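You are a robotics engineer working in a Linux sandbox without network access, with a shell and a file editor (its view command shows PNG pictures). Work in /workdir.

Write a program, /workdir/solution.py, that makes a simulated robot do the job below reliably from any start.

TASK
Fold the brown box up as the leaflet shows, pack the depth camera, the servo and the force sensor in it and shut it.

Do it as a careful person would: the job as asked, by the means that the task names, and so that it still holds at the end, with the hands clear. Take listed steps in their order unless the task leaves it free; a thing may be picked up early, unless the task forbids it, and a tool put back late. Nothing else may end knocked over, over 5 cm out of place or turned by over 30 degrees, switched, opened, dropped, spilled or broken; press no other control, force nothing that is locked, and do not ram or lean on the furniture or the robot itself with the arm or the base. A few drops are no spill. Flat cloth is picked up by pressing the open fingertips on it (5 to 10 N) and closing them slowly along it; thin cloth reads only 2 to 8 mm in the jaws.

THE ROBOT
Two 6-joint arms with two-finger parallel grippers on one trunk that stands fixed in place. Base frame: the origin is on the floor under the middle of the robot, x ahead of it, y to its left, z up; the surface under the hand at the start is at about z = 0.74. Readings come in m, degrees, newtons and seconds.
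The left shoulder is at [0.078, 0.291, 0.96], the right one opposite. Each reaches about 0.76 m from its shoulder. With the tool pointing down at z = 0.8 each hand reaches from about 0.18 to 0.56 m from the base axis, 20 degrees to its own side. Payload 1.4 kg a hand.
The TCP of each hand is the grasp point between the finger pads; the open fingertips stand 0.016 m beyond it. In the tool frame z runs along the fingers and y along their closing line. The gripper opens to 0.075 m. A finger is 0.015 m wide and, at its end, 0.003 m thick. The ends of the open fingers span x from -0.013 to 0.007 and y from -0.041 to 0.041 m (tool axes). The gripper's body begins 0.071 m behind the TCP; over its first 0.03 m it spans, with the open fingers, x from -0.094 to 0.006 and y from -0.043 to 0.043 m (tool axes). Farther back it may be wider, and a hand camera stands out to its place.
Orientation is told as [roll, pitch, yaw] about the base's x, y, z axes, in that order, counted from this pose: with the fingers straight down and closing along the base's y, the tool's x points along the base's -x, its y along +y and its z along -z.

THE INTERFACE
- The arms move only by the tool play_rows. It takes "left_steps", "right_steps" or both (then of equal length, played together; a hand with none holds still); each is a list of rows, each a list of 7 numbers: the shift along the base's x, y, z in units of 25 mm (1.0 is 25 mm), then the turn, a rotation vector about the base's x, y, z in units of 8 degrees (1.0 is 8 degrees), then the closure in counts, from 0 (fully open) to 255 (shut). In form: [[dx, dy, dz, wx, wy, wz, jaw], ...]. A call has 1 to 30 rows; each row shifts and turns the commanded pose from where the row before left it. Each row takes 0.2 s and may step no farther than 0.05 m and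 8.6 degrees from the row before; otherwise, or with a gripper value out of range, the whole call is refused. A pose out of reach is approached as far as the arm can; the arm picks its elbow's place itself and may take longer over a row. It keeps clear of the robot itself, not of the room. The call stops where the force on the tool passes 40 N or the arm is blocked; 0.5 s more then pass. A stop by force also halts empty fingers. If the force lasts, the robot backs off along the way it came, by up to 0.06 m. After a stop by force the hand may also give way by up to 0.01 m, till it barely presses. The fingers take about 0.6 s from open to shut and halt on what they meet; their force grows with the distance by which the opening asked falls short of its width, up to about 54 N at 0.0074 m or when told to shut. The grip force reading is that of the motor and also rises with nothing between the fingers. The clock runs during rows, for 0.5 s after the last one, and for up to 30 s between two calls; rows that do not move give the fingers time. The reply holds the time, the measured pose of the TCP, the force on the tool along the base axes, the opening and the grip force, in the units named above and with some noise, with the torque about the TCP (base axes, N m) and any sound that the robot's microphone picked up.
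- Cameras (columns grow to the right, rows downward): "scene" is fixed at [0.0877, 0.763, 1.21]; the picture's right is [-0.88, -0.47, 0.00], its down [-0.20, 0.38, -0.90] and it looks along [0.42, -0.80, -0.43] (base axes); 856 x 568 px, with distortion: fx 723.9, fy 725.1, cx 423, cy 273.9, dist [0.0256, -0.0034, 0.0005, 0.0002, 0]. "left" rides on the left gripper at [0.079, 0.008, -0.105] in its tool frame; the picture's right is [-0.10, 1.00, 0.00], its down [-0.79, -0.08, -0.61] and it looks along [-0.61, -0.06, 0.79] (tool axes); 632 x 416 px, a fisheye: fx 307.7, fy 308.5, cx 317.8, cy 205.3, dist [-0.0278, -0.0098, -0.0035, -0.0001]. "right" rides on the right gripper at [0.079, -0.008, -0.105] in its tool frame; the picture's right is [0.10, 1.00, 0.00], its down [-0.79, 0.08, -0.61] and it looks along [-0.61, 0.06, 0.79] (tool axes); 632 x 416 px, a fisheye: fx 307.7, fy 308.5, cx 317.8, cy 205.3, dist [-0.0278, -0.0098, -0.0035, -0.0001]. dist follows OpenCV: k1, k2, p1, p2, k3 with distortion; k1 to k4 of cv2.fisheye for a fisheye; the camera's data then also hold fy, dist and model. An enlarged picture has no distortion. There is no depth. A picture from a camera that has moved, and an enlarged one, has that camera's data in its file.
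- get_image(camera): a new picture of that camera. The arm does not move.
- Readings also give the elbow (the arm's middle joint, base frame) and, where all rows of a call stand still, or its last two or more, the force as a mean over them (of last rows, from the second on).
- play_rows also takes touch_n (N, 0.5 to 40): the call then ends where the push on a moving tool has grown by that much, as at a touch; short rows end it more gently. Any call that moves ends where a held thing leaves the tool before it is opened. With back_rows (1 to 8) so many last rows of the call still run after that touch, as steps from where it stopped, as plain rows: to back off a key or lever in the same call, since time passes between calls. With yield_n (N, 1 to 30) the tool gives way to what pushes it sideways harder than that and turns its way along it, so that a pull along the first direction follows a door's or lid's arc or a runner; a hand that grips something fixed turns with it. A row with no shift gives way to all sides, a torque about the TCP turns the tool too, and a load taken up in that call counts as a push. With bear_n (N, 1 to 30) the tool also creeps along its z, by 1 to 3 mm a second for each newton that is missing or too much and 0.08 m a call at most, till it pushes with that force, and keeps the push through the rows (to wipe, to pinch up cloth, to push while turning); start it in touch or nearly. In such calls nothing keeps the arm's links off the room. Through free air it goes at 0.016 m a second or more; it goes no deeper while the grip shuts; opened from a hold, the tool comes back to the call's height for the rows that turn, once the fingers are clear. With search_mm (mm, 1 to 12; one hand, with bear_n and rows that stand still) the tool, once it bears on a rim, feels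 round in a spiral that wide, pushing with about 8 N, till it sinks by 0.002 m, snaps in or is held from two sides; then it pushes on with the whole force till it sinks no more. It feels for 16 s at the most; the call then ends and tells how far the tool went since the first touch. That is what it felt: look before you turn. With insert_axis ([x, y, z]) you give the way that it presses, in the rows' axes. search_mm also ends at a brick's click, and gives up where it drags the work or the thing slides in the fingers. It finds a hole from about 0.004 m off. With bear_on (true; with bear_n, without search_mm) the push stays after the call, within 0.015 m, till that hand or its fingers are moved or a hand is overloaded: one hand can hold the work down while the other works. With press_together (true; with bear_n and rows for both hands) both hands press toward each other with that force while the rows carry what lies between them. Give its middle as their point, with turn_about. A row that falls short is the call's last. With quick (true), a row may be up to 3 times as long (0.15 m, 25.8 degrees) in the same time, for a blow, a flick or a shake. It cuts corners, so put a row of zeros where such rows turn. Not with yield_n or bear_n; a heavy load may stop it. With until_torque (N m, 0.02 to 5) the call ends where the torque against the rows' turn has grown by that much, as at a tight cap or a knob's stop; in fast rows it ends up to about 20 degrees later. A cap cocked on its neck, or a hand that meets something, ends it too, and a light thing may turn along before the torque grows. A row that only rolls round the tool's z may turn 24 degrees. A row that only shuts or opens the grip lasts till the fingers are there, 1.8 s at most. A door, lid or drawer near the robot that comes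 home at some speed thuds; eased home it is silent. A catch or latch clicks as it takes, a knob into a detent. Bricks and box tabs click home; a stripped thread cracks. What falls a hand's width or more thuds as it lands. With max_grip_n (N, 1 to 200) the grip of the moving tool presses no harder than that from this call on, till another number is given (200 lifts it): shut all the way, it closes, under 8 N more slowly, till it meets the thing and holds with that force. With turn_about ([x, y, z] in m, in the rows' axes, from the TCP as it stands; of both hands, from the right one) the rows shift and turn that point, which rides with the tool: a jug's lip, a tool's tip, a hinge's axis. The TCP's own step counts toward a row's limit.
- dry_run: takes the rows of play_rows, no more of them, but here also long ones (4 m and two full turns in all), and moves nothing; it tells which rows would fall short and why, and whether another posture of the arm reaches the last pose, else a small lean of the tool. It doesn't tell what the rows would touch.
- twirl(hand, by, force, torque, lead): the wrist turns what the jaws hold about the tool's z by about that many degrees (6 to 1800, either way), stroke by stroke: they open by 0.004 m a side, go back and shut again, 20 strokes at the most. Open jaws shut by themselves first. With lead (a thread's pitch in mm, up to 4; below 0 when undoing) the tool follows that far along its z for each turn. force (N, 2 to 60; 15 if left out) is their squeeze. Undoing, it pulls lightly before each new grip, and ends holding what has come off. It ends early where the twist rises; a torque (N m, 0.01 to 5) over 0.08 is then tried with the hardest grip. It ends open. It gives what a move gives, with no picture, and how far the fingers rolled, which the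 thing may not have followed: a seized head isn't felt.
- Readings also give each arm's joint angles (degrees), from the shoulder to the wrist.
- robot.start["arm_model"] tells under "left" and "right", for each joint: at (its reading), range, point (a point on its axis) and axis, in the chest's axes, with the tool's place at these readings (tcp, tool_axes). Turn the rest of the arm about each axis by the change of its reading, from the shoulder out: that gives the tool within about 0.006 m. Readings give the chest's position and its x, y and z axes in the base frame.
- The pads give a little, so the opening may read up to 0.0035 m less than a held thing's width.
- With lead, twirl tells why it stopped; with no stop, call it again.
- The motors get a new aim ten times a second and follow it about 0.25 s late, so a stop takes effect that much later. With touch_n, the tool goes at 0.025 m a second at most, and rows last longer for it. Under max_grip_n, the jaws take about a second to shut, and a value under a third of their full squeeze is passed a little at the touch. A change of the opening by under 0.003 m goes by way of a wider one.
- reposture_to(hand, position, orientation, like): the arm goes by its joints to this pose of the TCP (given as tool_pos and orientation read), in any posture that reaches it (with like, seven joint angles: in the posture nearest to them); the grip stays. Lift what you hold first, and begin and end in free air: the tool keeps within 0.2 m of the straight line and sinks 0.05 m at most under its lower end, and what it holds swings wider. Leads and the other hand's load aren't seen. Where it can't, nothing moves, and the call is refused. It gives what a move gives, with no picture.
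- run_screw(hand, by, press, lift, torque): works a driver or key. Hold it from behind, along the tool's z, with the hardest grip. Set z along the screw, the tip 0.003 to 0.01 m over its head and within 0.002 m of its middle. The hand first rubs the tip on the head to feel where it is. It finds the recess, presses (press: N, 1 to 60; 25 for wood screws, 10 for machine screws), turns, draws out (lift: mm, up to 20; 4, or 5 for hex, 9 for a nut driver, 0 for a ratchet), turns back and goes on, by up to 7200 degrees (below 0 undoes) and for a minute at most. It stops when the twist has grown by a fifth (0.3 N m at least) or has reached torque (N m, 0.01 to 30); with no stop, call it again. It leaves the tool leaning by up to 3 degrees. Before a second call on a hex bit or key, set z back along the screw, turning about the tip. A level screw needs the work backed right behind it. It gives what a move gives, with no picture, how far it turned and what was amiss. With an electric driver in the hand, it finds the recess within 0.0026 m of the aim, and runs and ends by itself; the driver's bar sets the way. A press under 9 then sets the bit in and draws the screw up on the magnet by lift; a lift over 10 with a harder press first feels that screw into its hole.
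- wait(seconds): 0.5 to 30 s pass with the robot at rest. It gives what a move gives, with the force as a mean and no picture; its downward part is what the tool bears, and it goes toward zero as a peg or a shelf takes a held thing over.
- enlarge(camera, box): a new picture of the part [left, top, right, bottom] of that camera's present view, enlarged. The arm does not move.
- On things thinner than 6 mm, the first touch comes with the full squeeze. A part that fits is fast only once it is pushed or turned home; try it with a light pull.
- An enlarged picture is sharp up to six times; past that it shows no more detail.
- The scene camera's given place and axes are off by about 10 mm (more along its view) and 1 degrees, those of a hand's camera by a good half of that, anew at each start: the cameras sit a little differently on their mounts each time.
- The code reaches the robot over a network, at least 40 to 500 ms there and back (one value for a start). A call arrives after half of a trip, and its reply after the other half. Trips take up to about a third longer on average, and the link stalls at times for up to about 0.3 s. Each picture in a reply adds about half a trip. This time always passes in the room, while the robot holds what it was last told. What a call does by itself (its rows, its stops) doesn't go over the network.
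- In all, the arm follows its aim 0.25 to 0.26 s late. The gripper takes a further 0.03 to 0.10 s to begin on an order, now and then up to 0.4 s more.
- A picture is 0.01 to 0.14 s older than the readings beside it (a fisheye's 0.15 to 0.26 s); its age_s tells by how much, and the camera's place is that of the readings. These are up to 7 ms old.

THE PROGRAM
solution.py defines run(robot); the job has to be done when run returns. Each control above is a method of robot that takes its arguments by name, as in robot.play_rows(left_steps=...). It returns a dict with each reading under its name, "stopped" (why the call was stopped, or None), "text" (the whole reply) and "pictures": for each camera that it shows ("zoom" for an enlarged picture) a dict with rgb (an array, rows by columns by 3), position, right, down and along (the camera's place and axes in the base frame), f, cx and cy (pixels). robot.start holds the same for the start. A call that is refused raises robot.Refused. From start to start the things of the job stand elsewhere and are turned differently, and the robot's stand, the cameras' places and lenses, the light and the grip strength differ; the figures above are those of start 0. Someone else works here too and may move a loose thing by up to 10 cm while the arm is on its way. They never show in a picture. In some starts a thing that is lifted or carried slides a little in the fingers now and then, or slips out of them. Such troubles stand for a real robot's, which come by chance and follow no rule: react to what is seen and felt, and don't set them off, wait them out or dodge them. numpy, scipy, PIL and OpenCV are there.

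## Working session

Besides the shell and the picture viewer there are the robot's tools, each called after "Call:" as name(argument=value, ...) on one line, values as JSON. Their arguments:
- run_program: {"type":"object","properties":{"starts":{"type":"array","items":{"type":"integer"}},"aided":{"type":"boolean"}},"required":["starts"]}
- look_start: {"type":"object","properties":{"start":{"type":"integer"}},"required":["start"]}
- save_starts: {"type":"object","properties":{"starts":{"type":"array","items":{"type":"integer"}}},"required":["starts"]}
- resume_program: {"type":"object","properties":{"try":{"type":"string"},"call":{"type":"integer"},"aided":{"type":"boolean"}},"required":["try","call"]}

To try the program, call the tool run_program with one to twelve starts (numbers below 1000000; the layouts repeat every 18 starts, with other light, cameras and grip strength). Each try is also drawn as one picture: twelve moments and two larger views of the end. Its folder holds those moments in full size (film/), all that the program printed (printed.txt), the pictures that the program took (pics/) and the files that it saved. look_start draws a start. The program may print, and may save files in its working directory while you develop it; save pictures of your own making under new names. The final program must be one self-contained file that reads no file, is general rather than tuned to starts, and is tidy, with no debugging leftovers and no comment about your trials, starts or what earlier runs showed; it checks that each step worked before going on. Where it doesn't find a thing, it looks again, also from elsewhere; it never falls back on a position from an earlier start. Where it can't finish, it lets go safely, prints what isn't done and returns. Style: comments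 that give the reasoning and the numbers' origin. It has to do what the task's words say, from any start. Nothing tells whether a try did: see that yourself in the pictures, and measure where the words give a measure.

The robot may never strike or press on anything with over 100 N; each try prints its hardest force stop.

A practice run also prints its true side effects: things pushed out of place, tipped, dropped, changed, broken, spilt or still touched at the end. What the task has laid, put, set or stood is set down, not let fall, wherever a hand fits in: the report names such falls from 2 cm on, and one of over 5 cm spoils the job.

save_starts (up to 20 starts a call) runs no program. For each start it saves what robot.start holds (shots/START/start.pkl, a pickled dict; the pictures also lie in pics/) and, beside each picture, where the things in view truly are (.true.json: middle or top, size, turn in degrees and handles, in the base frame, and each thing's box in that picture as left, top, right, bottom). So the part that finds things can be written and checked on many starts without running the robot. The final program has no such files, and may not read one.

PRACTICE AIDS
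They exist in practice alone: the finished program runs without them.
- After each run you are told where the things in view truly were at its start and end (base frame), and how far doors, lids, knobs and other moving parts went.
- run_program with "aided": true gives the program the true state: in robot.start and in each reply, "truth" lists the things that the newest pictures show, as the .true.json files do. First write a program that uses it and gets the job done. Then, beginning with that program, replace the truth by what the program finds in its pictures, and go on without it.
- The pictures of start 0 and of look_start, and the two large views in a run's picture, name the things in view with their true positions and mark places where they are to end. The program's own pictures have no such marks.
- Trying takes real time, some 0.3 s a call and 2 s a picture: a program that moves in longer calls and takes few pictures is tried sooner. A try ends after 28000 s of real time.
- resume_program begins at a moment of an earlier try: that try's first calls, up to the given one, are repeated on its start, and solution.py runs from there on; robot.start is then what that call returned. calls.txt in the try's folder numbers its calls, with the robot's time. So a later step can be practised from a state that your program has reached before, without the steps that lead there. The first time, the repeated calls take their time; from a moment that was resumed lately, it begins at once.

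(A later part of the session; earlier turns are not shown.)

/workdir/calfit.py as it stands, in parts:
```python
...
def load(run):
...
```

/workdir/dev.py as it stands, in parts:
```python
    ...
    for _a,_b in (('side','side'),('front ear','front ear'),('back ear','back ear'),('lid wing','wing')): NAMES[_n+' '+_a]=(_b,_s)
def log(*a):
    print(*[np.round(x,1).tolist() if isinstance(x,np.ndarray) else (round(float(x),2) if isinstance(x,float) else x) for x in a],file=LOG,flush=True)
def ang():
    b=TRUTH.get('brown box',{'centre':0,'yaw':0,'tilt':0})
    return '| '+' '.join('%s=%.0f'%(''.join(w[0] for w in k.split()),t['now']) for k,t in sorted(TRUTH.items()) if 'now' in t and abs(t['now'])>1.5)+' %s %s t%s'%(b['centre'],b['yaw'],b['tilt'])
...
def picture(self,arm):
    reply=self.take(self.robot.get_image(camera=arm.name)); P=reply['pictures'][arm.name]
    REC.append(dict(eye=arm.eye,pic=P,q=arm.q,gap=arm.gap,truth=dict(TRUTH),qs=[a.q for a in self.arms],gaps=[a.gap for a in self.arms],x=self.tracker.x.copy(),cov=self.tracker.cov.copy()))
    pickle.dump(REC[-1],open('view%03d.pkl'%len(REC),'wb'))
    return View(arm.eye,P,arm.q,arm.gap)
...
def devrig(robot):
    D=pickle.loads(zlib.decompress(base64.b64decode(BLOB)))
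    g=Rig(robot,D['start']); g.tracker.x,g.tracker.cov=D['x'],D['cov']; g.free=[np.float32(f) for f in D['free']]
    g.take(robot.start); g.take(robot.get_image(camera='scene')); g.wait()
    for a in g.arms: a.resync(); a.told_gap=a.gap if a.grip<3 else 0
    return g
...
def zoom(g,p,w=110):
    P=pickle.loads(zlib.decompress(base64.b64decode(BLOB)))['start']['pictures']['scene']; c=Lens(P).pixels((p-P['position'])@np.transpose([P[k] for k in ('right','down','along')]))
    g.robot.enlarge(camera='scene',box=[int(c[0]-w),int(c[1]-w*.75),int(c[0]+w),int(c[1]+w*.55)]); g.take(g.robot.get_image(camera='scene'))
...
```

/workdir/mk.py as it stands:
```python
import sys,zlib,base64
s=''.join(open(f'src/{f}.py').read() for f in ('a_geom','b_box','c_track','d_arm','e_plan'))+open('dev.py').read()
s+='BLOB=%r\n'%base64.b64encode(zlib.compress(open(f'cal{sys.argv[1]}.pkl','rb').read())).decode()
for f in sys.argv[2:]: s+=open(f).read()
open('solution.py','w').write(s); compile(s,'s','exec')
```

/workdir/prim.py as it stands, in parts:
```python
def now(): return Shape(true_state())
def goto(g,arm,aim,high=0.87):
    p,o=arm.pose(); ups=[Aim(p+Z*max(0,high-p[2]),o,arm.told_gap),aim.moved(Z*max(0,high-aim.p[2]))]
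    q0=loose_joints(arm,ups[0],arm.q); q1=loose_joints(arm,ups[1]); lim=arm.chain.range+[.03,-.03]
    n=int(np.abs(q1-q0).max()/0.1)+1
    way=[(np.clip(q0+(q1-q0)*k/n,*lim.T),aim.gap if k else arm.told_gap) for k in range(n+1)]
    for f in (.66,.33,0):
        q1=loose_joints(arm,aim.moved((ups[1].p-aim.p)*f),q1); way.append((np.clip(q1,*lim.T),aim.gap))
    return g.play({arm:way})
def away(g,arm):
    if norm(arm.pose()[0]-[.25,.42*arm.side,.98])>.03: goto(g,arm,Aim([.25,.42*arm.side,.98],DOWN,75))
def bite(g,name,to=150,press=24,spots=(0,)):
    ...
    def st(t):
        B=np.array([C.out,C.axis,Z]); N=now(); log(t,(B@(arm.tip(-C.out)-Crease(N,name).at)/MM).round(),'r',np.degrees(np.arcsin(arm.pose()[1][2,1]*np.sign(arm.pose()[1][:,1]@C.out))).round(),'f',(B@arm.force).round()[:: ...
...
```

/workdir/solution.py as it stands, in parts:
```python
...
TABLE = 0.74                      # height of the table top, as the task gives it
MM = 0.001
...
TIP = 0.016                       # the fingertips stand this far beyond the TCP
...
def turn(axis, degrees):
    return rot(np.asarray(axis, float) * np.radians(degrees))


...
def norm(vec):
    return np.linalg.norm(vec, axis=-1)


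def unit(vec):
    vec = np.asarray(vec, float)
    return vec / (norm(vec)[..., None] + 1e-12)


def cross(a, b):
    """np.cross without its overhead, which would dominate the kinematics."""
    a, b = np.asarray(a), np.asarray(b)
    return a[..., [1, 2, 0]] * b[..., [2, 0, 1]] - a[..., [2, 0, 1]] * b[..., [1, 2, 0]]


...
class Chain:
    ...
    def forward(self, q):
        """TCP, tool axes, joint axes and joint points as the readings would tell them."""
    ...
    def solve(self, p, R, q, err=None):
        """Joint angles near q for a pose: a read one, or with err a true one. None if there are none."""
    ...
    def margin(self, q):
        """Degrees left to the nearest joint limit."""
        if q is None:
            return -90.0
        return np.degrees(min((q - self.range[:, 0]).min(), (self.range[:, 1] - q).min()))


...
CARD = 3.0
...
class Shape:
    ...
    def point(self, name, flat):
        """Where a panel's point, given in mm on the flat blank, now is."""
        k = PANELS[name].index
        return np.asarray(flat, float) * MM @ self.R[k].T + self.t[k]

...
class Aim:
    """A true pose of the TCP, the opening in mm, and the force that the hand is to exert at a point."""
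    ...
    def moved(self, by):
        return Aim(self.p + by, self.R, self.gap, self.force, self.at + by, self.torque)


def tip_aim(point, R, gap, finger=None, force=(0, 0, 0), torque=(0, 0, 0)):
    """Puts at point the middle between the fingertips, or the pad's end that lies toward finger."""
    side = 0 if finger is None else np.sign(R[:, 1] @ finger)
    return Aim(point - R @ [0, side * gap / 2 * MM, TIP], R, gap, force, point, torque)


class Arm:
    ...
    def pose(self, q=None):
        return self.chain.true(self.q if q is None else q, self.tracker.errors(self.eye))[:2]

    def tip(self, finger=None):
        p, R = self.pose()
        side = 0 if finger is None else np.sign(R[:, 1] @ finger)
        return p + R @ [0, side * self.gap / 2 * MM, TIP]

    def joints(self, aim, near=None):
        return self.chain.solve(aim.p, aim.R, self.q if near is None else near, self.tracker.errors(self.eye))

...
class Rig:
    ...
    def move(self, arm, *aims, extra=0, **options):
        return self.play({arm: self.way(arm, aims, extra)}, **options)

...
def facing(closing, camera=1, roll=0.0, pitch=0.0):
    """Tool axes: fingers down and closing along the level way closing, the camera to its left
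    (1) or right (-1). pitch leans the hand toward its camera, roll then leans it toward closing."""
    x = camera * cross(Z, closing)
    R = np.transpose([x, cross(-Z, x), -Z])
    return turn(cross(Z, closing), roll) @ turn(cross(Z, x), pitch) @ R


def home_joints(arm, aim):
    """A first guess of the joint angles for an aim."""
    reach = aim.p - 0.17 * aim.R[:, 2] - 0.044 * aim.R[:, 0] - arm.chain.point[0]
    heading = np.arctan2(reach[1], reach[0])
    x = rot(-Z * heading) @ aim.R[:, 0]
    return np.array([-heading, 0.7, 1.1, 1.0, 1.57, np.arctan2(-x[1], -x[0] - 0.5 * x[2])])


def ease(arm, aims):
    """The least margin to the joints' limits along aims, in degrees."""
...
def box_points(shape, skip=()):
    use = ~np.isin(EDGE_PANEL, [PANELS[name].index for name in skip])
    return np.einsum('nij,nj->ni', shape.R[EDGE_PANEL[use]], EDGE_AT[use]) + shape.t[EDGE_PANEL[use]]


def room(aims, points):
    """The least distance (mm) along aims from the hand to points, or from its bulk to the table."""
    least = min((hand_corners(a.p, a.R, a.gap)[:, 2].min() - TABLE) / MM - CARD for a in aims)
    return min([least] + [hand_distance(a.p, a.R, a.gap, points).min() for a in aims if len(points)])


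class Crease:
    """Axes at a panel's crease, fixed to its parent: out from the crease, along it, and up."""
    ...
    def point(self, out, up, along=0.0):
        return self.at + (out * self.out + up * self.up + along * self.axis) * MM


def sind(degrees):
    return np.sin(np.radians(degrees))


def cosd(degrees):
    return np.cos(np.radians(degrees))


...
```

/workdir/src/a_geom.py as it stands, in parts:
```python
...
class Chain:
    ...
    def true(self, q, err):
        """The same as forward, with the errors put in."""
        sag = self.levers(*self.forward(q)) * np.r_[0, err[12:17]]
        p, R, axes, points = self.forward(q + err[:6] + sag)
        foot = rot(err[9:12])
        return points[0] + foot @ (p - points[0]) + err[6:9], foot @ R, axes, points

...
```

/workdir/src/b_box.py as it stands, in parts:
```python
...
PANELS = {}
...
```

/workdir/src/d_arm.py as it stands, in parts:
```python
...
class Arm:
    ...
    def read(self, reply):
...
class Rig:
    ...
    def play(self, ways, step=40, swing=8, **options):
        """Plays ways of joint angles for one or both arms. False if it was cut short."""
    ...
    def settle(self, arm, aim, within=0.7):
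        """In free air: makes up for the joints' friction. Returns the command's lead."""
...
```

View /workdir/v/leaf.jpg

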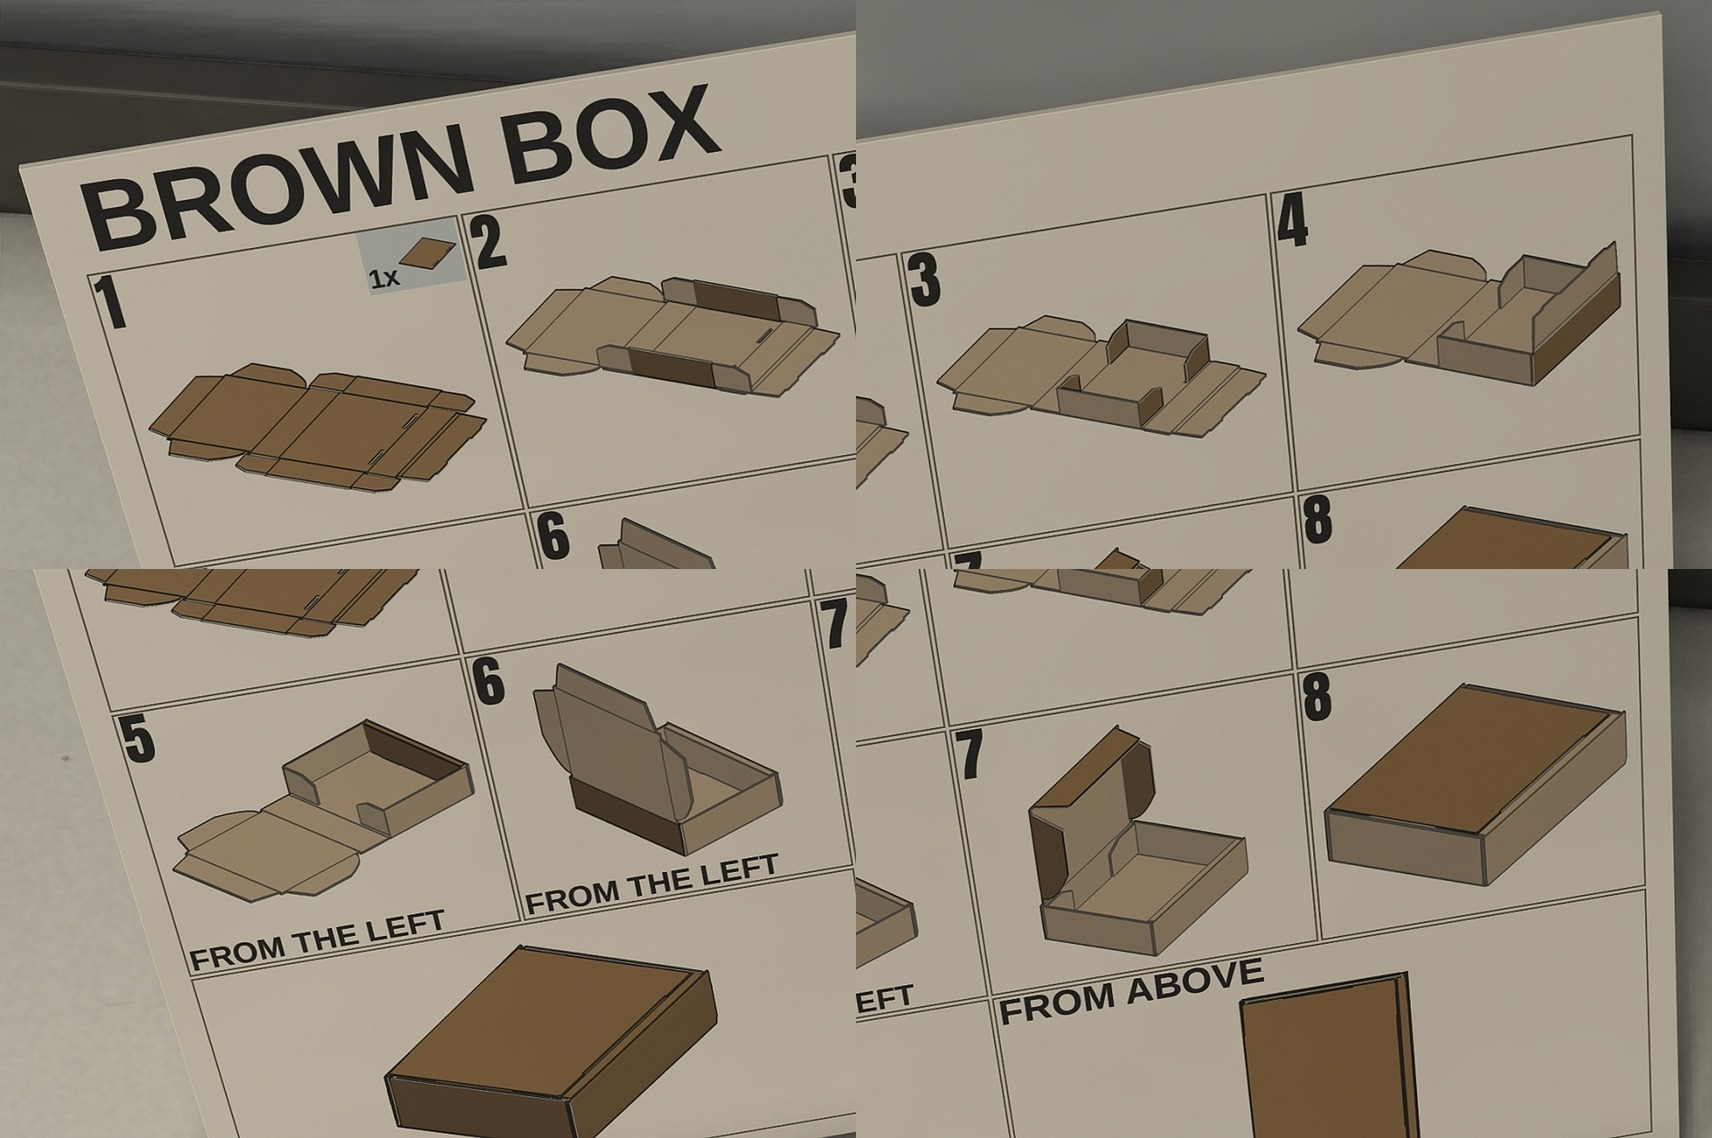

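View /workdir/runs/021_start6/film.png

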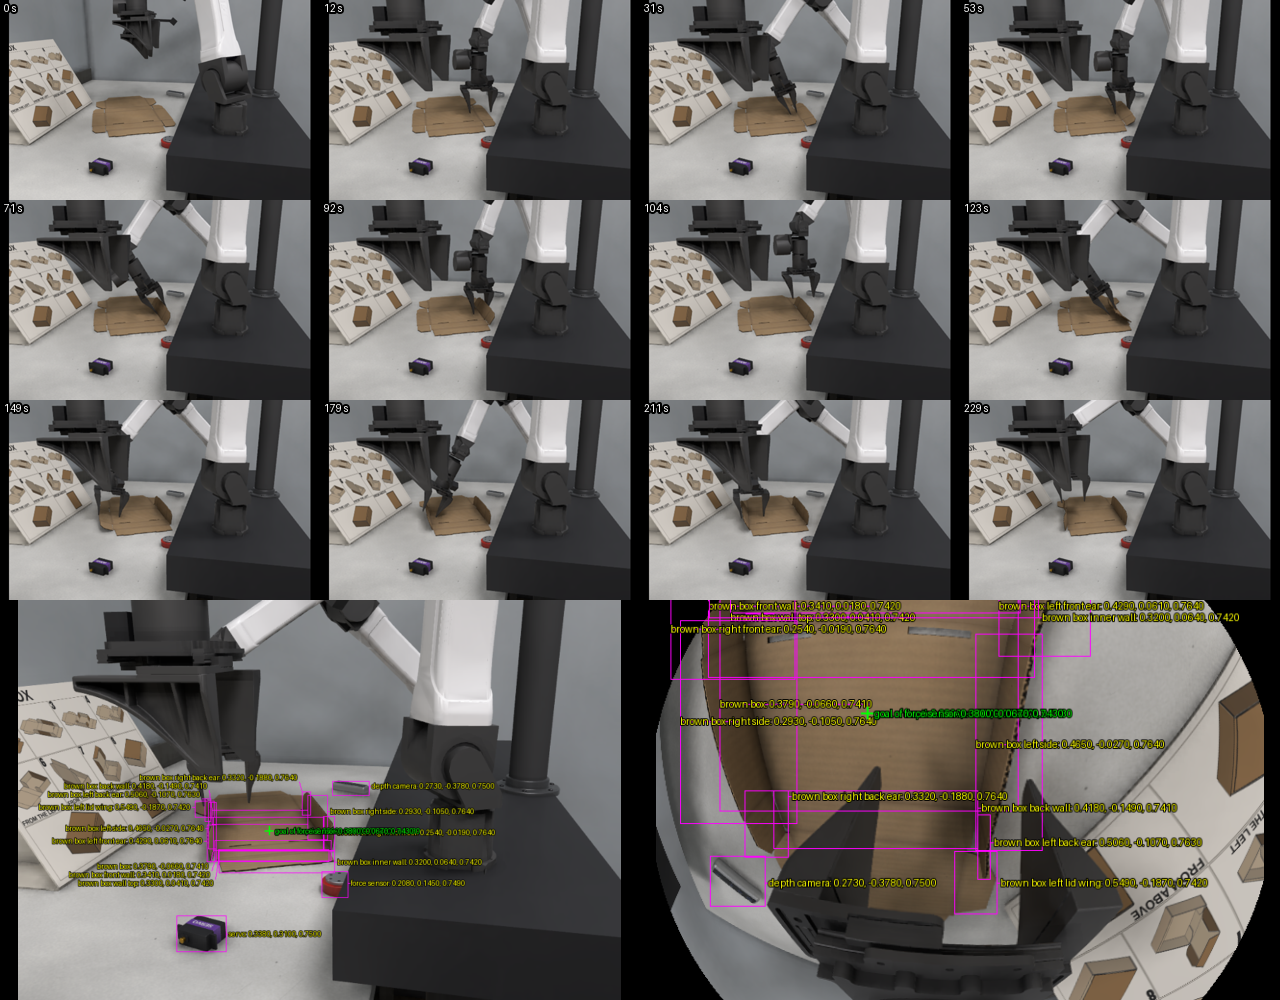

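```bash
cd /workdir && cat e10.py; tail -5 runs/021_start6/calls.txt; python3 - <<'E'
import json,glob
f=sorted(glob.glob('shots/6/pics/*.true.json'))
for x in f:
    t=json.load(open(x)); t=t if isinstance(t,list) else t['things']
    if 'scene' in x:
        for i in t: print(json.dumps(i)[:420])
E
```

```text
def run(robot):
    global GRIP
    g=devrig(robot); GRIP=7
    fold(g,('side',1)); GRIP=8; fold(g,('side',-1),spots=(0,-30,30))
    zoom(g,now().t[0],130)
99 226.7 s play_rows
100 228.0 s wait
101 228.3 s get_image
102 228.7 s enlarge
103 229.1 s get_image
{"name": "brown box", "centre": [0.382, -0.057, 0.741], "size": [0.183, 0.138, 0.003], "yaw": -156.0, "tilt": 0, "foot_top_z": [0.74, 0.743], "box": [272, 309, 430, 357]}
{"name": "depth camera", "centre": [0.273, -0.378, 0.75], "size": [0.088, 0.026, 0.019], "yaw": -25.0, "tilt": 0, "foot_top_z": [0.74, 0.759], "box": [446, 257, 498, 277]}
{"name": "brown box inside", "top": [0.382, -0.059, 0.743], "size": [0.156, 0.101], "yaw": -156.0}
{"name": "servo", "centre": [0.338, 0.31, 0.75], "size": [0.054, 0.042, 0.02], "yaw": -15.0, "tilt": 0, "foot_top_z": [0.74, 0.76], "box": [225, 448, 295, 499]}
{"name": "force sensor", "centre": [0.208, 0.145, 0.749], "size": [0.048, 0.048, 0.019], "yaw": -21.0, "tilt": 0, "foot_top_z": [0.74, 0.759], "box": [431, 385, 468, 422]}
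{"name": "brown box right back ear", "centre": [0.316, -0.188, 0.741], "handles": [[0.327, -0.203, 0.741]], "moves": "turns", "axis": [-0.91, -0.41, 0.0], "pivot": [0.304, -0.165, 0.741], "now": 0.0, "shut_open": [90.0, 0.0], "box": [404, 297, 439, 309]}
{"name": "brown box right lid wing", "centre": [0.362, -0.265, 0.741], "handles": [[0.355, -0.28, 0.741]], "moves": "turns", "axis": [-0.41, 0.91, 0.0], "pivot": [0.376, -0.256, 0.741], "now": 0.0, "shut_open": [90.0, 0.0], "box": [386, 278, 418, 300]}
{"name": "brown box back wall", "centre": [0.42, -0.141, 0.741], "moves": "turns", "axis": [-0.91, -0.41, 0.0], "pivot": [0.41, -0.12, 0.741], "now": -0.0, "shut_open": [90.0, 0.0], "box": [271, 299, 408, 319]}
{"name": "brown box right side", "centre": [0.278, -0.105, 0.741], "moves": "turns", "axis": [-0.41, 0.91, 0.0], "pivot": [0.298, -0.095, 0.741], "now": 0.0, "shut_open": [90.0, 0.0], "box": [409, 308, 466, 343]}
{"name": "brown box lid", "centre": [0.455, -0.22, 0.741], "moves": "turns", "axis": [-0.91, -0.41, 0.0], "pivot": [0.429, -0.161, 0.741], "now": -0.0, "shut_open": [90.0, 0.0], "box": [272, 277, 399, 309]}
{"name": "brown box inner wall", "centre": [0.323, 0.073, 0.741], "handles": [[0.317, 0.086, 0.741]], "moves": "turns", "axis": [0.91, 0.41, 0.0], "pivot": [0.332, 0.053, 0.741], "now": 0.0, "shut_open": [90.0, 0.0], "box": [279, 358, 444, 390]}
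{"name": "brown box lid flap", "centre": [0.489, -0.295, 0.741], "handles": [[0.494, -0.304, 0.741]], "moves": "turns", "axis": [-0.91, -0.41, 0.0], "pivot": [0.482, -0.278, 0.741], "now": 0.0, "shut_open": [90.0, 0.0], "box": [275, 272, 380, 285]}
{"name": "brown box wall top", "centre": [0.333, 0.05, 0.741], "moves": "turns", "axis": [0.91, 0.41, 0.0], "pivot": [0.335, 0.046, 0.741], "now": -0.0, "shut_open": [90.0, 0.0], "box": [279, 356, 438, 372]}
{"name": "brown box front wall", "centre": [0.344, 0.026, 0.741], "moves": "turns", "axis": [0.91, 0.41, 0.0], "pivot": [0.353, 0.005, 0.741], "now": -0.0, "shut_open": [90.0, 0.0], "box": [274, 343, 440, 372]}
{"name": "brown box right front ear", "centre": [0.239, -0.019, 0.741], "handles": [[0.234, 0.003, 0.741]], "moves": "turns", "axis": [0.91, 0.41, 0.0], "pivot": [0.25, -0.045, 0.741], "now": -0.0, "shut_open": [90.0, 0.0], "box": [433, 339, 472, 361]}
{"name": "brown box left back ear", "centre": [0.523, -0.094, 0.741], "handles": [[0.523, -0.115, 0.741]], "moves": "turns", "axis": [-0.91, -0.41, 0.0], "pivot": [0.513, -0.07, 0.741], "now": 0.0, "shut_open": [90.0, 0.0], "box": [239, 309, 270, 323]}
```

```bash
cd /workdir
cat > prim2.py <<'E'
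HAND_BALLS=np.array([(0,8,10),(-15,35,28),(-38,70,55),(-44,95,64),(-46,150,38),(-46,200,45),(88,148,28),(30,148,25)])*MM
def arm_balls(arm,q):
    p,R,_,pts=arm.chain.forward(q)
    c=[p+R@[x,0,TIP-h] for x,h,r in HAND_BALLS]+[pts[k]+(pts[k+1]-pts[k])*f for k in (1,2) for f in (.25,.5,.75,1)]
    return np.array(c),np.r_[HAND_BALLS[:,2],[.048]*8]
def path_balls(arm,aims):
    q=home_joints(arm,aims[0]); out=[]
    for a in aims: q=arm.joints(a,q); out.append(arm_balls(arm,q))
    return np.vstack([o[0] for o in out]),np.hstack([o[1] for o in out])
def apart(a,b): return (norm(a[0][:,None]-b[0])-a[1][:,None]-b[1]).min()/MM
def leaning(arm,point,yaw,lean):
    to=arm.chain.point[0]-point; to=unit(to*[1,1,0])
    return turn(cross(Z,to),lean)@turn(Z,yaw)@facing(cross(to,Z))
def hold_down(g,arm,spots,busy,near,press=20):
    S=now(); pts=box_points(S); pts=pts[pts[:,2]>TABLE+.008]; best=None
    for name,uv in spots:
        p=S.point(name,[*uv,CARD])
        for yaw in (0,45,-45,90,-90):
            for lean in (0,15,25):
                a=tip_aim(p,leaning(arm,p,yaw,lean),0,force=-press*Z); e=ease(arm,[a])
                if e<0: continue
                ap=apart(path_balls(arm,[a]),busy)
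                sc=min(e,12)-lean*.1+min(ap-40,0)+2*min(room([a],pts)-10,0)-norm(p-near)*40
                if best is None or sc>best[0]: best=(sc,e,ap,name,uv,yaw,lean,a)
    log('HOLD',arm.name,best[:-1]); a=best[-1]; free=Aim(a.p,a.R,0)
    goto(g,arm,free.moved(Z*.015)); g.move(arm,free,step=8); g.move(arm,tip_aim(arm.tip(),a.R,0,force=a.force)); log(' f',arm.force)
def let_go(g,arm):
    a=Aim(*arm.pose(),arm.told_gap); g.move(arm,a,a.moved(Z*.03),step=15)
def ear_plan(arm,name,to=143,r=40):
    S=now(); C=Crease(S,name); best=None; up=C.axis*np.sign(C.axis[2])
    for yaw in range(-105,106,15):
        for lean in (0,10,20,30):
            R=leaning(arm,C.at,yaw,lean); sec=np.array([(6,8,-16),(6,-8,-16),(-22,8,-16),(-22,-8,-16),(6,3.5,0),(6,-3.5,0),(-6,3.5,0),(-6,-3.5,0)])@R.T
            def at(phi,clear=0,f=0):
                n=-C.out*sind(phi)+C.up*cosd(phi); k=(sec@n).argmax(); e=C.out*cosd(phi)+C.up*sind(phi)
                return tip_aim(C.at+(e*(r-.5*sec[k]@e)+up*3-n*(sec[k]@n+1.5+clear))*MM,R,0,force=n*f)
            phis=np.linspace(C.angle,to,10); A=[at(C.angle,8).moved(Z*.035),at(C.angle,8)]+[at(p,0,1.2) for p in phis[1:]]
            B=[at(to-30),at(to-55,3),at(to-55,3).moved(Z*.04)]
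            n=-C.out*sind(to)+C.up*cosd(to); e=ease(arm,A[::3]+B[-1:])
            sc=min(e,15)-lean*.3+10*min(R[:,0]@n-.1,0)+2*(R[:,0]@-C.out)
            if best is None or sc>best[0]: best=(sc,e,yaw,lean,A,B)
    log('EAR',name,arm.name,best[:4]); return best[4:]
def ears(g,kind,arm,spots):
    other=g.arms[1-arm.eye]; away(g,arm)
    P=[ear_plan(arm,(kind,s)) for s in (1,-1)]; B=[path_balls(arm,p[0]) for p in P]
    hold_down(g,other,spots,(np.vstack([b[0] for b in B]),np.hstack([b[1] for b in B])),now().t[0])
    for s in (1,-1):
        A,B=ear_plan(arm,(kind,s)); goto(g,arm,A[0]); g.move(arm,*A[1:],step=12); log(ang(),(arm.tip()-A[-1].at)/MM)
        g.wait(5); log(ang()); g.move(arm,*B,step=15); g.wait(); g.picture(arm); log(ang(),g.clock)
    let_go(g,other)
E
cat > e11.py <<'E'
def run(robot):
    g=devrig(robot); L,R=g.arms
    ears(g,'front ear',L,[('back',(0,92)),('lid',(0,140)),('lid',(0,180)),('lid',(0,220))])
    ears(g,'back ear',R,[('front',(0,-100)),('inner',(0,-142))])
    away(g,R); away(g,L); zoom(g,now().t[0],130); log(ang())
E
python3 mk.py 6 prim.py prim2.py e11.py && cat > fake.py <<'E'
# kinematic dry test of solution.py: no physics, only catches crashes / unreachable poses.  fake.py START [run dir with viewNNN.pkl for truth]
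import sys,pickle,json,glob,runpy,os,numpy as np
from scipy.spatial.transform import Rotation as Rot
s=sys.argv[1]; st=pickle.load(open(f'shots/{s}/start.pkl','rb')); T=[]
for f in glob.glob(f'shots/{s}/pics/*.true.json'): t=json.load(open(f)); T+=t if isinstance(t,list) else t['things']
if len(sys.argv)>2: T=list(pickle.load(open(sys.argv[2] if sys.argv[2].endswith('pkl') else sorted(glob.glob(f'runs/{sys.argv[2]}*/view*.pkl'))[-1],'rb'))['truth'].values())
os.makedirs('/tmp/fk',exist_ok=True); os.chdir('/tmp/fk'); M=runpy.run_path('/workdir/solution.py')
class R:
    Refused=ValueError
    def __init__(s): s.start=dict(st,truth=T); s.r=dict(s.start,text=''); del s.r['pictures']; s.K={n:M['Chain'](st['arm_model'][n],st['chest position']) for n in('left','right')}
    def wait(s,seconds): s.r['clock']+=seconds+.3; return s.r
    def get_image(s,camera): return dict(pictures=st['pictures'],truth=T,text='',stopped=None)
    def enlarge(s,**k): pass
    def play_rows(s,**k):
        for n in s.K:
            for r in k.get(n+'_steps',[]):
                r=np.array(r); assert np.linalg.norm(r[:3])<=2 and np.linalg.norm(r[3:6])<=1.075 and 0<=r[6]<=255,r
                p=s.r[n+'_tool_pos']+r[:3]*.025; O=Rot.from_rotvec(r[3:6]*8,degrees=True)*Rot.from_euler('xyz',s.r[n+'_orientation'],degrees=True)
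                q=s.K[n].solve(p,O.as_matrix()@M['DOWN'],np.radians(s.r[n+'_joint angles'])[[0,1,3,4,5,6]])
                if s.K[n].margin(q)<0: print('LIMIT',n,None if q is None else np.degrees(q).round())
                s.r.update({n+'_tool_pos':p,n+'_orientation':O.as_euler('xyz',degrees=True),n+'_finger_gap':.075*(1-r[6]/255)})
                if q is not None: s.r[n+'_joint angles']=np.insert(np.degrees(q),2,0)
        s.r['clock']+=.8+.2*len(k.get('left_steps') or k['right_steps']); return s.r
r=R(); M['run'](r); print('ok',r.r['clock'])
E
sed -i 's/^def log(\*a):/def _r(x):\n    if isinstance(x,np.ndarray): return np.round(x,1).tolist()\n    if isinstance(x,float): return round(float(x),1)\n    if isinstance(x,(tuple,list)): return [_r(y) for y in x]\n    return x\ndef log(*a):/; s/^    print(\*\[np.round.*/    print(*[_r(x) for x in a],file=LOG,flush=True)/' dev.py && python3 mk.py 6 prim.py prim2.py e11.py && time python3 fake.py 6 021 && cut -c1-150 /tmp/fk/log.txt | grep -v '^|'
```

```text
ok 114.19999999999999
EAR ['front ear', 1] left [15.2, 28.2, 90, 0]
EAR ['front ear', -1] left [14.0, 28.3, -90, 0]
HOLD right [6.4, 38.3, 43.9, 'lid', [0, 140], 0, 0]
 f [-0.7, 0.1, 0.2]
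EAR ['front ear', 1] left [15.2, 28.2, 90, 0]
EAR ['front ear', -1] left [14.0, 28.3, -90, 0]
EAR ['back ear', 1] right [17.0, 32.1, -90, 0]
EAR ['back ear', -1] right [14.0, 30.4, -90, 10]
HOLD left [5.5, 33.1, 45.3, 'front', [0, -100], 90, 25]
 f [-0.7, 0.8, -0.6]
EAR ['back ear', 1] right [17.0, 32.1, -90, 0]
EAR ['back ear', -1] right [14.0, 30.4, -90, 10]
real	0m6.033s
user	0m5.969s
sys	0m0.088s
```

Call:
resume_program(try="021_start6", call=103, aided=true)

```text
start 6: the program ran to its end; ended at 353 s after 41 calls; force stops 0; side effects: none; picture: runs/022_start6/film.png
truly, at the start (base frame, m): brown box middle [0.382, -0.057, 0.741], turned -156.0 degrees; depth camera middle [0.273, -0.378, 0.75], turned -25.0 degrees; brown box inside top [0.382, -0.059, 0.743], turned -156.0 degrees; servo middle [0.338, 0.31, 0.75], turned -15.0 degrees; force sensor middle [0.208, 0.145, 0.749], turned -21.0 degrees; brown box right back ear middle [0.316, -0.188, 0.741], turned to 0.0 degrees (shut 90.0, open 0.0); brown box right lid wing middle [0.362, -0.265, 0.741], turned to 0.0 degrees (shut 90.0, open 0.0); brown box back wall middle [0.42, -0.141, 0.741], turned to -0.0 degrees (shut 90.0, open 0.0); brown box right side middle [0.278, -0.105, 0.741], turned to 0.0 degrees (shut 90.0, open 0.0); brown box lid middle [0.455, -0.22, 0.741], turned to -0.0 degrees (shut 90.0, open 0.0); brown box inner wall middle [0.323, 0.073, 0.741], turned to 0.0 degrees (shut 90.0, open 0.0); brown box lid flap middle [0.489, -0.295, 0.741], turned to 0.0 degrees (shut 90.0, open 0.0); brown box wall top middle [0.333, 0.05, 0.741], turned to -0.0 degrees (shut 90.0, open 0.0); brown box front wall middle [0.344, 0.026, 0.741], turned to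 -0.0 degrees (shut 90.0, open 0.0); brown box right front ear middle [0.239, -0.019, 0.741], turned to -0.0 degrees (shut 90.0, open 0.0); brown box left back ear middle [0.523, -0.094, 0.741], turned to 0.0 degrees (shut 90.0, open 0.0)
truly, at the end (base frame, m): brown box middle [0.424, -0.144, 0.742], turned -152.0 degrees; depth camera middle [0.273, -0.378, 0.75], turned -25.0 degrees; brown box inside top [0.425, -0.145, 0.743], turned -152.0 degrees; servo middle [0.338, 0.31, 0.75], turned -15.0 degrees; force sensor middle [0.208, 0.145, 0.749], turned -21.0 degrees; brown box right lid wing middle [0.417, -0.352, 0.742], turned to 0.1 degrees (shut 90.0, open 0.0); brown box right back ear middle [0.393, -0.237, 0.769], turned to 84.4 degrees (shut 90.0, open 0.0); brown box right side middle [0.339, -0.188, 0.764], turned to 78.4 degrees (shut 90.0, open 0.0); brown box lid middle [0.507, -0.301, 0.742], turned to 0.0 degrees (shut 90.0, open 0.0); brown box back wall middle [0.467, -0.225, 0.742], turned to -0.0 degrees (shut 90.0, open 0.0); brown box lid flap middle [0.546, -0.374, 0.742], turned to 0.6 degrees (shut 90.0, open 0.0); brown box right front ear middle [0.296, -0.105, 0.764], turned to 1.2 degrees (shut 90.0, open 0.0); brown box left back ear middle [0.549, -0.181, 0.764], turned to 1.8 degrees (shut 90.0, open 0.0)
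truly, parts that move: brown box right back ear turns from 90 (shut) to 0 (open) degrees: 0 at the start, -11.4 to 146.7 on the way, 84.4 at the end; brown box right lid wing turns from 90 (shut) to 0 (open) degrees: 0 at the start, 0 to 0.1 on the way, 0.1 at the end; brown box back wall turns from 90 (shut) to 0 (open) degrees: -0 at the start, -0.5 to 0.3 on the way, -0 at the end; brown box right side turns from 90 (shut) to 0 (open) degrees: 0 at the start, 0 to 139.9 on the way, 78.4 at the end; brown box lid turns from 90 (shut) to 0 (open) degrees: -0 at the start, -0.2 to 0.4 on the way, 0 at the end; brown box inner wall turns from 90 (shut) to 0 (open) degrees: 0 at the start, 0 to 0.4 on the way, 0.3 at the end; brown box lid flap turns from 90 (shut) to 0 (open) degrees: 0 at the start, 0 to 0.6 on the way, 0.6 at the end; brown box wall top turns from 90 (shut) to 0 (open) degrees: -0 at the start, -0.4 to -0 on the way, -0.3 at the end
```

```bash
cd /workdir; cut -c1-260 runs/022_start6/log.txt
```

```text
EAR ['front ear', 1] left [15.2, 28.2, 90, 0]
EAR ['front ear', -1] left [14.0, 28.3, -90, 0]
HOLD right [6.4, 38.3, 43.9, 'lid', [0, 140], 0, 0]
 f [-0.1, 0.0, 1.5]
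EAR ['front ear', 1] left [15.2, 28.2, 90, 0]
| lbe=-9 lfe=-9 ls=84 rs=82 [0.45, -0.106, 0.742] -160.0 t0 [0.6, -1.8, 0.2]
| lbe=-9 lfe=-9 ls=84 rs=82 [0.45, -0.106, 0.742] -160.0 t0
| lbe=-9 lfe=-9 ls=84 rs=82 [0.45, -0.106, 0.742] -160.0 t0 259.7
EAR ['front ear', -1] left [10.8, 28.2, -90, 10]
TEXT None ['left hand out of reach, approached as far as the arm can: row 20 (row 20: the arm would meet the other arm; short by 0.01 m and 0.0 degrees)']
| lbe=-9 lfe=2 ls=85 rs=82 [0.426, -0.146, 0.741] -155.0 t0 [-2.0, 12.8, 4.3]
| lbe=-9 lfe=2 ls=85 rs=82 [0.426, -0.146, 0.741] -155.0 t0
| lbe=-9 lfe=2 ls=83 rs=82 [0.425, -0.143, 0.742] -152.0 t0 283.3
EAR ['back ear', 1] right [17.0, 35.8, -75, 0]
EAR ['back ear', -1] right [14.0, 21.7, -75, 10]
HOLD left [4.8, 32.3, 55.0, 'inner', [0, -142], 90, 15]
 f [-0.8, 0.5, 21.8]
EAR ['back ear', 1] right [17.0, 35.8, -75, 0]
| lbe=-9 lfe=2 ls=83 rbe=147 rs=80 [0.425, -0.143, 0.742] -152.0 t0 [-7.0, -1.6, 3.6]
| lbe=-9 lfe=2 ls=83 rbe=145 rs=79 [0.425, -0.143, 0.742] -152.0 t0
| lbe=-9 lfe=2 ls=83 rbe=84 rs=78 [0.425, -0.143, 0.742] -152.0 t0 320.5
EAR ['back ear', -1] right [14.0, 21.7, -75, 10]
| lbe=3 ls=115 rbe=84 rs=78 [0.424, -0.143, 0.742] -152.0 t0 [13.0, 2.0, 7.8]
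| lbe=3 ls=115 rbe=84 rs=78 [0.424, -0.143, 0.742] -152.0 t0
| lbe=2 ls=85 rbe=84 rs=78 [0.424, -0.144, 0.742] -152.0 t0 338.8
| lbe=2 ls=85 rbe=84 rs=78 [0.424, -0.144, 0.742] -152.0 t0
```

View /workdir/runs/022_start6/film.png

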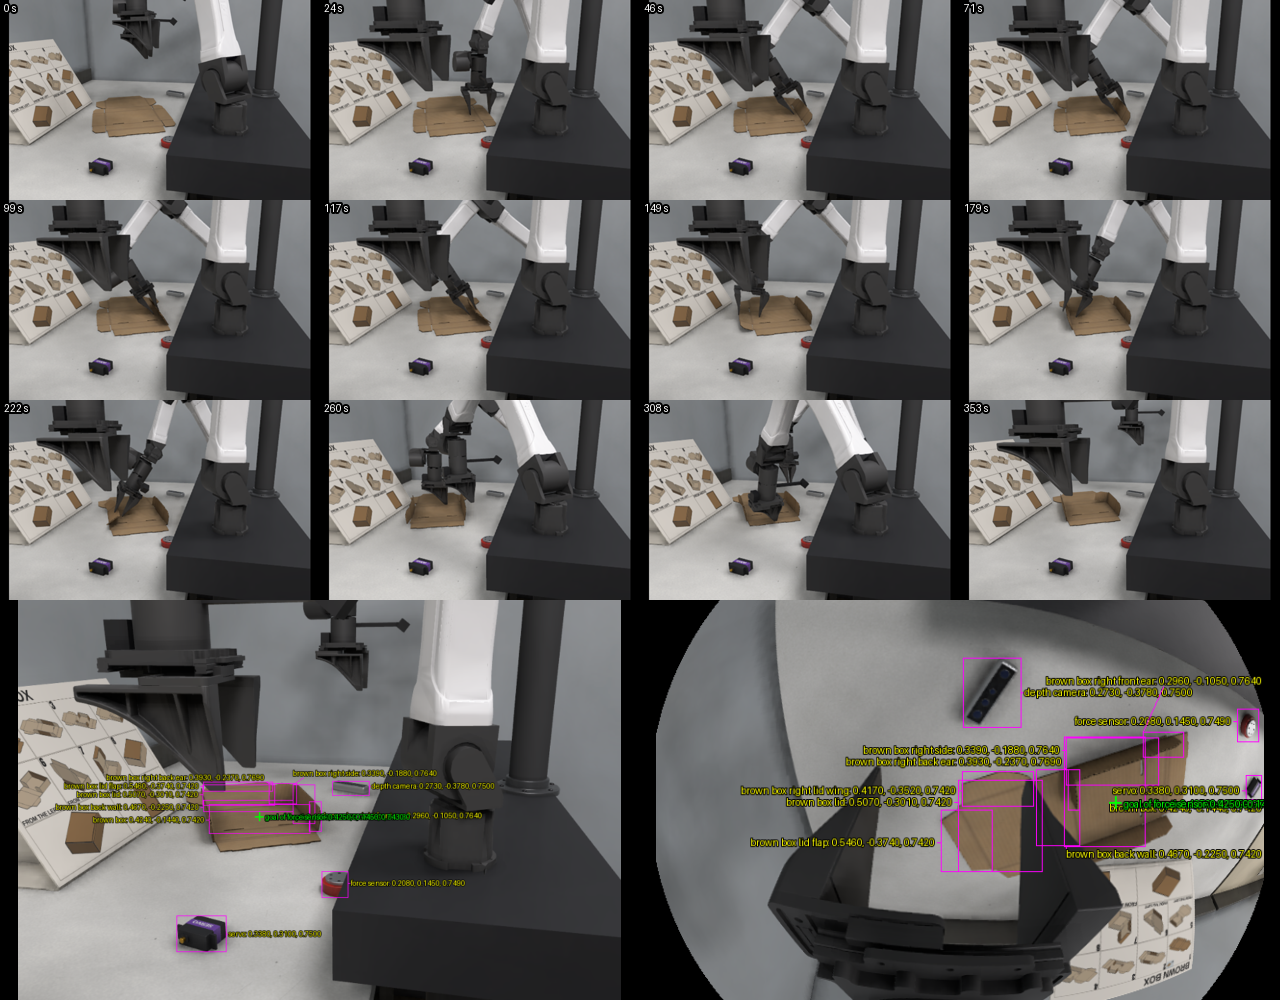

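```bash
cd /workdir
python3 - <<'E'
s=open('prim2.py').read()
a=s.index("    goto(g,arm,free.moved(Z*.015))"); b=s.index("def let_go")
s=s[:a]+"    goto(g,arm,free.moved(Z*.015)); g.move(arm,free.moved(-Z*2*MM),step=8); bear(g,arm,a.R,press)\n"+'''def bear(g,arm,R,press,finger=None,side=0,torque=(0,0,0)):
    for k in range(3):
        a=tip_aim(arm.tip(finger),R,arm.gap,finger,side-press*Z,torque); a.gap=arm.told_gap; g.move(arm,a)
        if arm.force[2]>.7*press: break
    log(' bear',k,arm.force)
'''+s[b:]
a=s.index("def ear_plan"); b=s.index("def ears")
s=s[:a]+'''def ear_plan(arm,name,to=145):
    S=now(); C=Crease(S,name); best=None; up=C.axis*np.sign(C.axis[2]); r=C.length-12
    N=lambda phi:-C.out*sind(phi)+C.up*cosd(phi)
    for yaw in range(-105,106,15):
      for lean in (0,10,20):
        for back in (0,10,20):
            R=turn(unit(cross(N(20),Z)),back)@leaning(arm,C.at,yaw,lean)
            def sec(h): return np.array([(x,s*(3.5+.25*b),-b) for b in (0,h) for x in (6,-6-b) for s in (1,-1)])@R.T
            def over(phi):
                n=unit(N(phi)*[1,1,0]); d=sec(30)@n; return np.degrees((d[4:].max()-d[:4].max())/30)
            def at(phi,clear=0,f=0):
                n=N(phi); h=np.interp(phi,[60,100],[32,18]); P=sec(h); k=(P@n).argmax(); e=C.out*cosd(phi)+C.up*sind(phi)
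                return tip_aim(C.at+(e*(r-np.interp(phi,[60,100],[0,6])-.5*P[k]@e)+up*(20-h)-n*(P[k]@n+1.5+clear))*MM,R,0,force=n*f)
            cost=(lean+back)*.1+max(over(15),over(40),0)+max(over(to)-15,0)*.1
            if best and 15-cost<best[0]: continue
            phis=np.linspace(C.angle,to,10); A=[at(C.angle,8).moved(Z*.045),at(C.angle,8)]+[at(p,0,.8) for p in phis[1:]]
            B=[at(to-30),at(to-55,3),at(to-55,3).moved(Z*.04)]
            e=ease(arm,A[::3]+B[-1:]); sc=min(e,15)-cost
            if best is None or sc>best[0]: best=(sc,e,yaw,lean,back,over(15),over(40),over(to),A,B)
    log('EAR',name,arm.name,best[:-2]); return best[-2:]
'''+s[b:]
s=s.replace("A,B=ear_plan(arm,(kind,s)); goto(g,arm,A[0]); g.move(arm,*A[1:],step=12); log(ang(),(arm.tip()-A[-1].at)/MM)\n        g.wait(5); log(ang());",
"A,B=P[s<0]; goto(g,arm,A[0]); g.move(arm,A[1],step=15); lead=g.settle(arm,A[1],2); g.move(arm,*A[2:5],step=6,extra=lead); log(ang(),(arm.tip()-A[4].at)/MM); g.move(arm,*A[5:],step=12,extra=lead)\n        g.wait(5); log(ang(),(arm.tip()-A[-1].at)/MM);")
s+='''def bite(g,name,to=145,press=24,spots=(0,),L=None,arms=None):
    S=now(); C=Crease(S,name); th=C.angle+(S.angle[PANELS['inner'].index] if name=='top' else 0); L=L or C.length
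    d=min(71-L*cosd(th),L+2); flat=th<6; r0=-2.3*flat
    pts=box_points(S,[name,'inner']+([('front ear',name[1]),('back ear',name[1])] if name[0]=='side' else [])); pts=pts[pts[:,2]>TABLE+.008]
    best=None
    for roll in (42,36,30) if th<28 else (30,):
     for arm in arms or g.arms:
      for cam in (1,-1):
        for pitch in (0,10,20,30,-10,-20):
          for al in spots:
            gain=-abs(pitch)*.2-abs(al)*.03+3*(arm.pose()[0][2]<.9)+roll*.4
            if best and gain+10<best[0]: continue
            A=[tip_aim(C.point(-d,z,al),facing(C.out,cam,-r,pitch),gp,-C.out,-f*Z) for z,r,gp,f in ((50,r0,75,0),(1.5,r0,75,press),(1.5,roll,60,press))]
            e=ease(arm,A); sc=min(e,10)+min(room(A,pts)-8,0)*2+gain-50*(e<3)
            if best is None or sc>best[0]: best=(sc,e,arm,cam,pitch,al,roll)
    sc,e,arm,cam,pitch,al,roll=best; log('BITE',name,th,d,sc,e,arm.name,cam,pitch,al,roll,g.clock)
    away(g,g.arms[1-arm.eye])
    O=lambda r:facing(C.out,cam,-r,pitch); lift=1.5+6*sind(abs(pitch))
    def st(t):
        B=np.array([C.out,C.axis,Z]); N=now(); log(' ',t,(B@(arm.tip(-C.out)-Crease(N,name).at)/MM).round(),'r',np.degrees(np.arcsin(arm.pose()[1][2,1]*np.sign(arm.pose()[1][:,1]@C.out))).round(),'f',(B@arm.force).round()[::2],'g',arm.gap,arm.grip,'A',N.angle[PANELS['inner' if name=='top' else name].line[:-1]].round())
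    a=tip_aim(C.point(-d,lift+5,al),O(r0),75,-C.out); h=L*sind(th)
    goto(g,arm,a.moved(Z*h*MM)); lead=g.settle(arm,a.moved(Z*h*MM),1.2)
    g.move(arm,a.moved(-Z*7*MM),extra=lead,step=15)
    def hold(r,t,f=press,gap=None):
        a=tip_aim(arm.tip(-C.out),O(r),arm.gap if gap is None else gap,-C.out,-f*Z-C.out*1.5,torque=C.axis*t); a.gap=arm.told_gap if gap is None else gap; return a
    bear(g,arm,O(r0),press,-C.out,-C.out*1.5,C.axis*-.15*flat); st('press')
    def span(r):
        t=80+(to-80)*r/roll; return (1.5+1.5*cosd(t)+d*sind(t))/sind(t-r)
    g.play({arm:[(arm.told_q,span(roll/3))]},max_grip_n=12 if flat else 8); st('shut')
    for k in (1,2,3):
        if th>25: arm.told_gap=span(roll*k/3)
        g.move(arm,hold(roll*k/3,.1),swing=1.3 if th<25 else 4,max_grip_n=(12,10,8)[k-1] if flat else 8); st(k)
    if arm.gap<d*cosd(roll)+L*.5:
        g.move(arm,hold(roll,-.1,gap=span(roll)),step=3,max_grip_n=18); st('over'); g.wait(2)
    g.wait(3.5); st('held')
    at=arm.tip(-C.out); at[2]=a.at[2]-.006
    B=[hold(roll,0,15,max(arm.gap+4,55))]+[tip_aim(at,O(r),75,-C.out,-f*Z) for r,f in ((roll/2,8),(0,0))]
    g.move(arm,*B,B[-1].moved(Z*.06),swing=8,step=12); g.wait(); g.picture(arm); log(ang())
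def front_plan(arm):
    S=now(); C=Crease(S,'front'); best=None
    for cam in (1,-1):
        for pitch in (0,10,-10,20,-20):
            def outer(out,up,lean=35,f=0): return tip_aim(C.point(out,up),facing(C.out,cam,lean,pitch),75,C.out,-C.out*f)
            def inner(out,up,lean,gap,f=0): return tip_aim(C.point(out,up),facing(C.out,cam,lean,pitch),gap,-C.out,-C.out*f)
            A=[outer(115,30),outer(108,6),outer(84,6)]+[outer(r*cosd(a),r*sind(a),35,f) for r,a,f in ((78,12,2),(72,22,2),(62,40,2),(50,60,3),(40,78,4),(35,90,5))]
            B=[outer(25,28),outer(50,25),outer(85,75)]
            D=[inner(62,100,27,45),inner(52,66,27,45),inner(20,75,27,45,2),inner(-19,72,27,45,2),inner(-28,62,27,43,1),inner(-33,51,27,39),inner(-32,40,22,36),inner(-27,29,17,30),inner(-13,17,7,15),inner(-8,15,0,10)]
            e=ease(arm,A[::3]+D[::3]); sc=min(e,15)-abs(pitch)*.3
            if best is None or sc>best[0]: best=(sc,e,cam,pitch,A,B,D)
    log('FRONT',best[:4]); return best[4:]
def front(g,arm):
    A,B,D=front_plan(arm); C=Crease(now(),'front'); F=np.array([C.out,Z])
    hold_down(g,g.arms[1-arm.eye],LIDSPOTS,path_balls(arm,A+D),now().t[0],25)
    def st(a,f): log(' ',(F@(a.at-C.at)/MM).round(),(F@(arm.tip(f*C.out)-C.at)/MM).round(),arm.gap,arm.grip,ang())
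    goto(g,arm,A[0]); lead=g.settle(arm,A[0],2)
    for k in (0,3,6): g.move(arm,*A[k:k+3],extra=lead,step=6); st(A[k+2],1)
    g.wait(4); zoom(g,C.at); g.move(arm,*B,step=12); g.wait(); g.picture(arm); st(B[-1],1)
    g.move(arm,*D[:4],step=10,extra=lead,max_grip_n=200); st(D[3],-1)
    for a in D[4:]: g.move(arm,a,step=4,extra=lead); st(a,-1)
    g.play({arm:[(arm.told_q,4)]},max_grip_n=30); st(a,-1); zoom(g,C.at)
    a=Aim(*arm.pose(),35); g.move(arm,a); g.move(arm,a.moved(Z*.07),step=15); g.wait(); g.picture(arm); log(ang())
    let_go(g,g.arms[1-arm.eye])
LIDSPOTS=[('back',(0,92)),('lid',(0,140)),('lid',(0,180)),('lid',(0,220))]
def A_(n): return now().angle[PANELS[n].index]
'''
open('prim2.py','w').write(s)
E
cat > e11.py <<'E'
def run(robot):
    g=devrig(robot); L,R=g.arms
    ears(g,'back ear',R,[('front',(0,-100)),('inner',(0,-142))])
    ears(g,'front ear',L,LIDSPOTS)
    if min(A_((k,s)) for k in ('front ear','back ear') for s in (1,-1))>60:
        bite(g,'top',L=49.5,spots=(0,15,-15),arms=[L])
        if A_('top')+A_('inner')>12: front(g,L)
    away(g,R); away(g,L); zoom(g,now().t[0],130); log(ang())
E
python3 mk.py 6 prim.py prim2.py e11.py && time python3 fake.py 6 021 && cut -c1-150 /tmp/fk/log.txt | grep -v '^|'; cat > /tmp/e.py <<'E'
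def run(robot):
    g=devrig(robot); L,R=g.arms
    bite(g,'top',L=49.5,spots=(0,15,-15),arms=[L]); front(g,L)
E
python3 mk.py 6 prim.py prim2.py /tmp/e.py && python3 fake.py 6 021 && grep '^[A-Z]' /tmp/fk/log.txt; python3 mk.py 6 prim.py prim2.py e11.py
```

```text
ok 132.19999999999993
EAR ['back ear', 1] right [12.6, 32.2, -75, 0, 20, -3.8, -6.0, 19.3]
EAR ['back ear', -1] right [-0.2, 18.4, -30, 10, 0, 12.8, 10.4, 29.2]
HOLD left [6.5, 60.3, 41.8, 'front', [0, -100], 45, 15]
 bear 2 [-0.7, 0.8, -0.6]
EAR ['front ear', 1] left [10.4, 14.5, -105, 10, 0, -2.2, 0.1, 45.9]
EAR ['front ear', -1] left [12.6, 15.8, 105, 0, 10, -2.9, -8.3, 29.5]
HOLD right [6.4, 38.3, 64.7, 'lid', [0, 140], 0, 0]
 bear 2 [-0.7, 0.1, 0.2]
ok 91.39999999999999
BITE top -0.0 21.5 20.9 8.9 left -1 0 0 30 0.8
FRONT [15.0, 30.9, 1, 0]
HOLD right [8.3, 41.3, 42.7, 'back', [0, 92], -45, 0]
real	0m3.939s
user	0m3.585s
sys	0m0.164s
```

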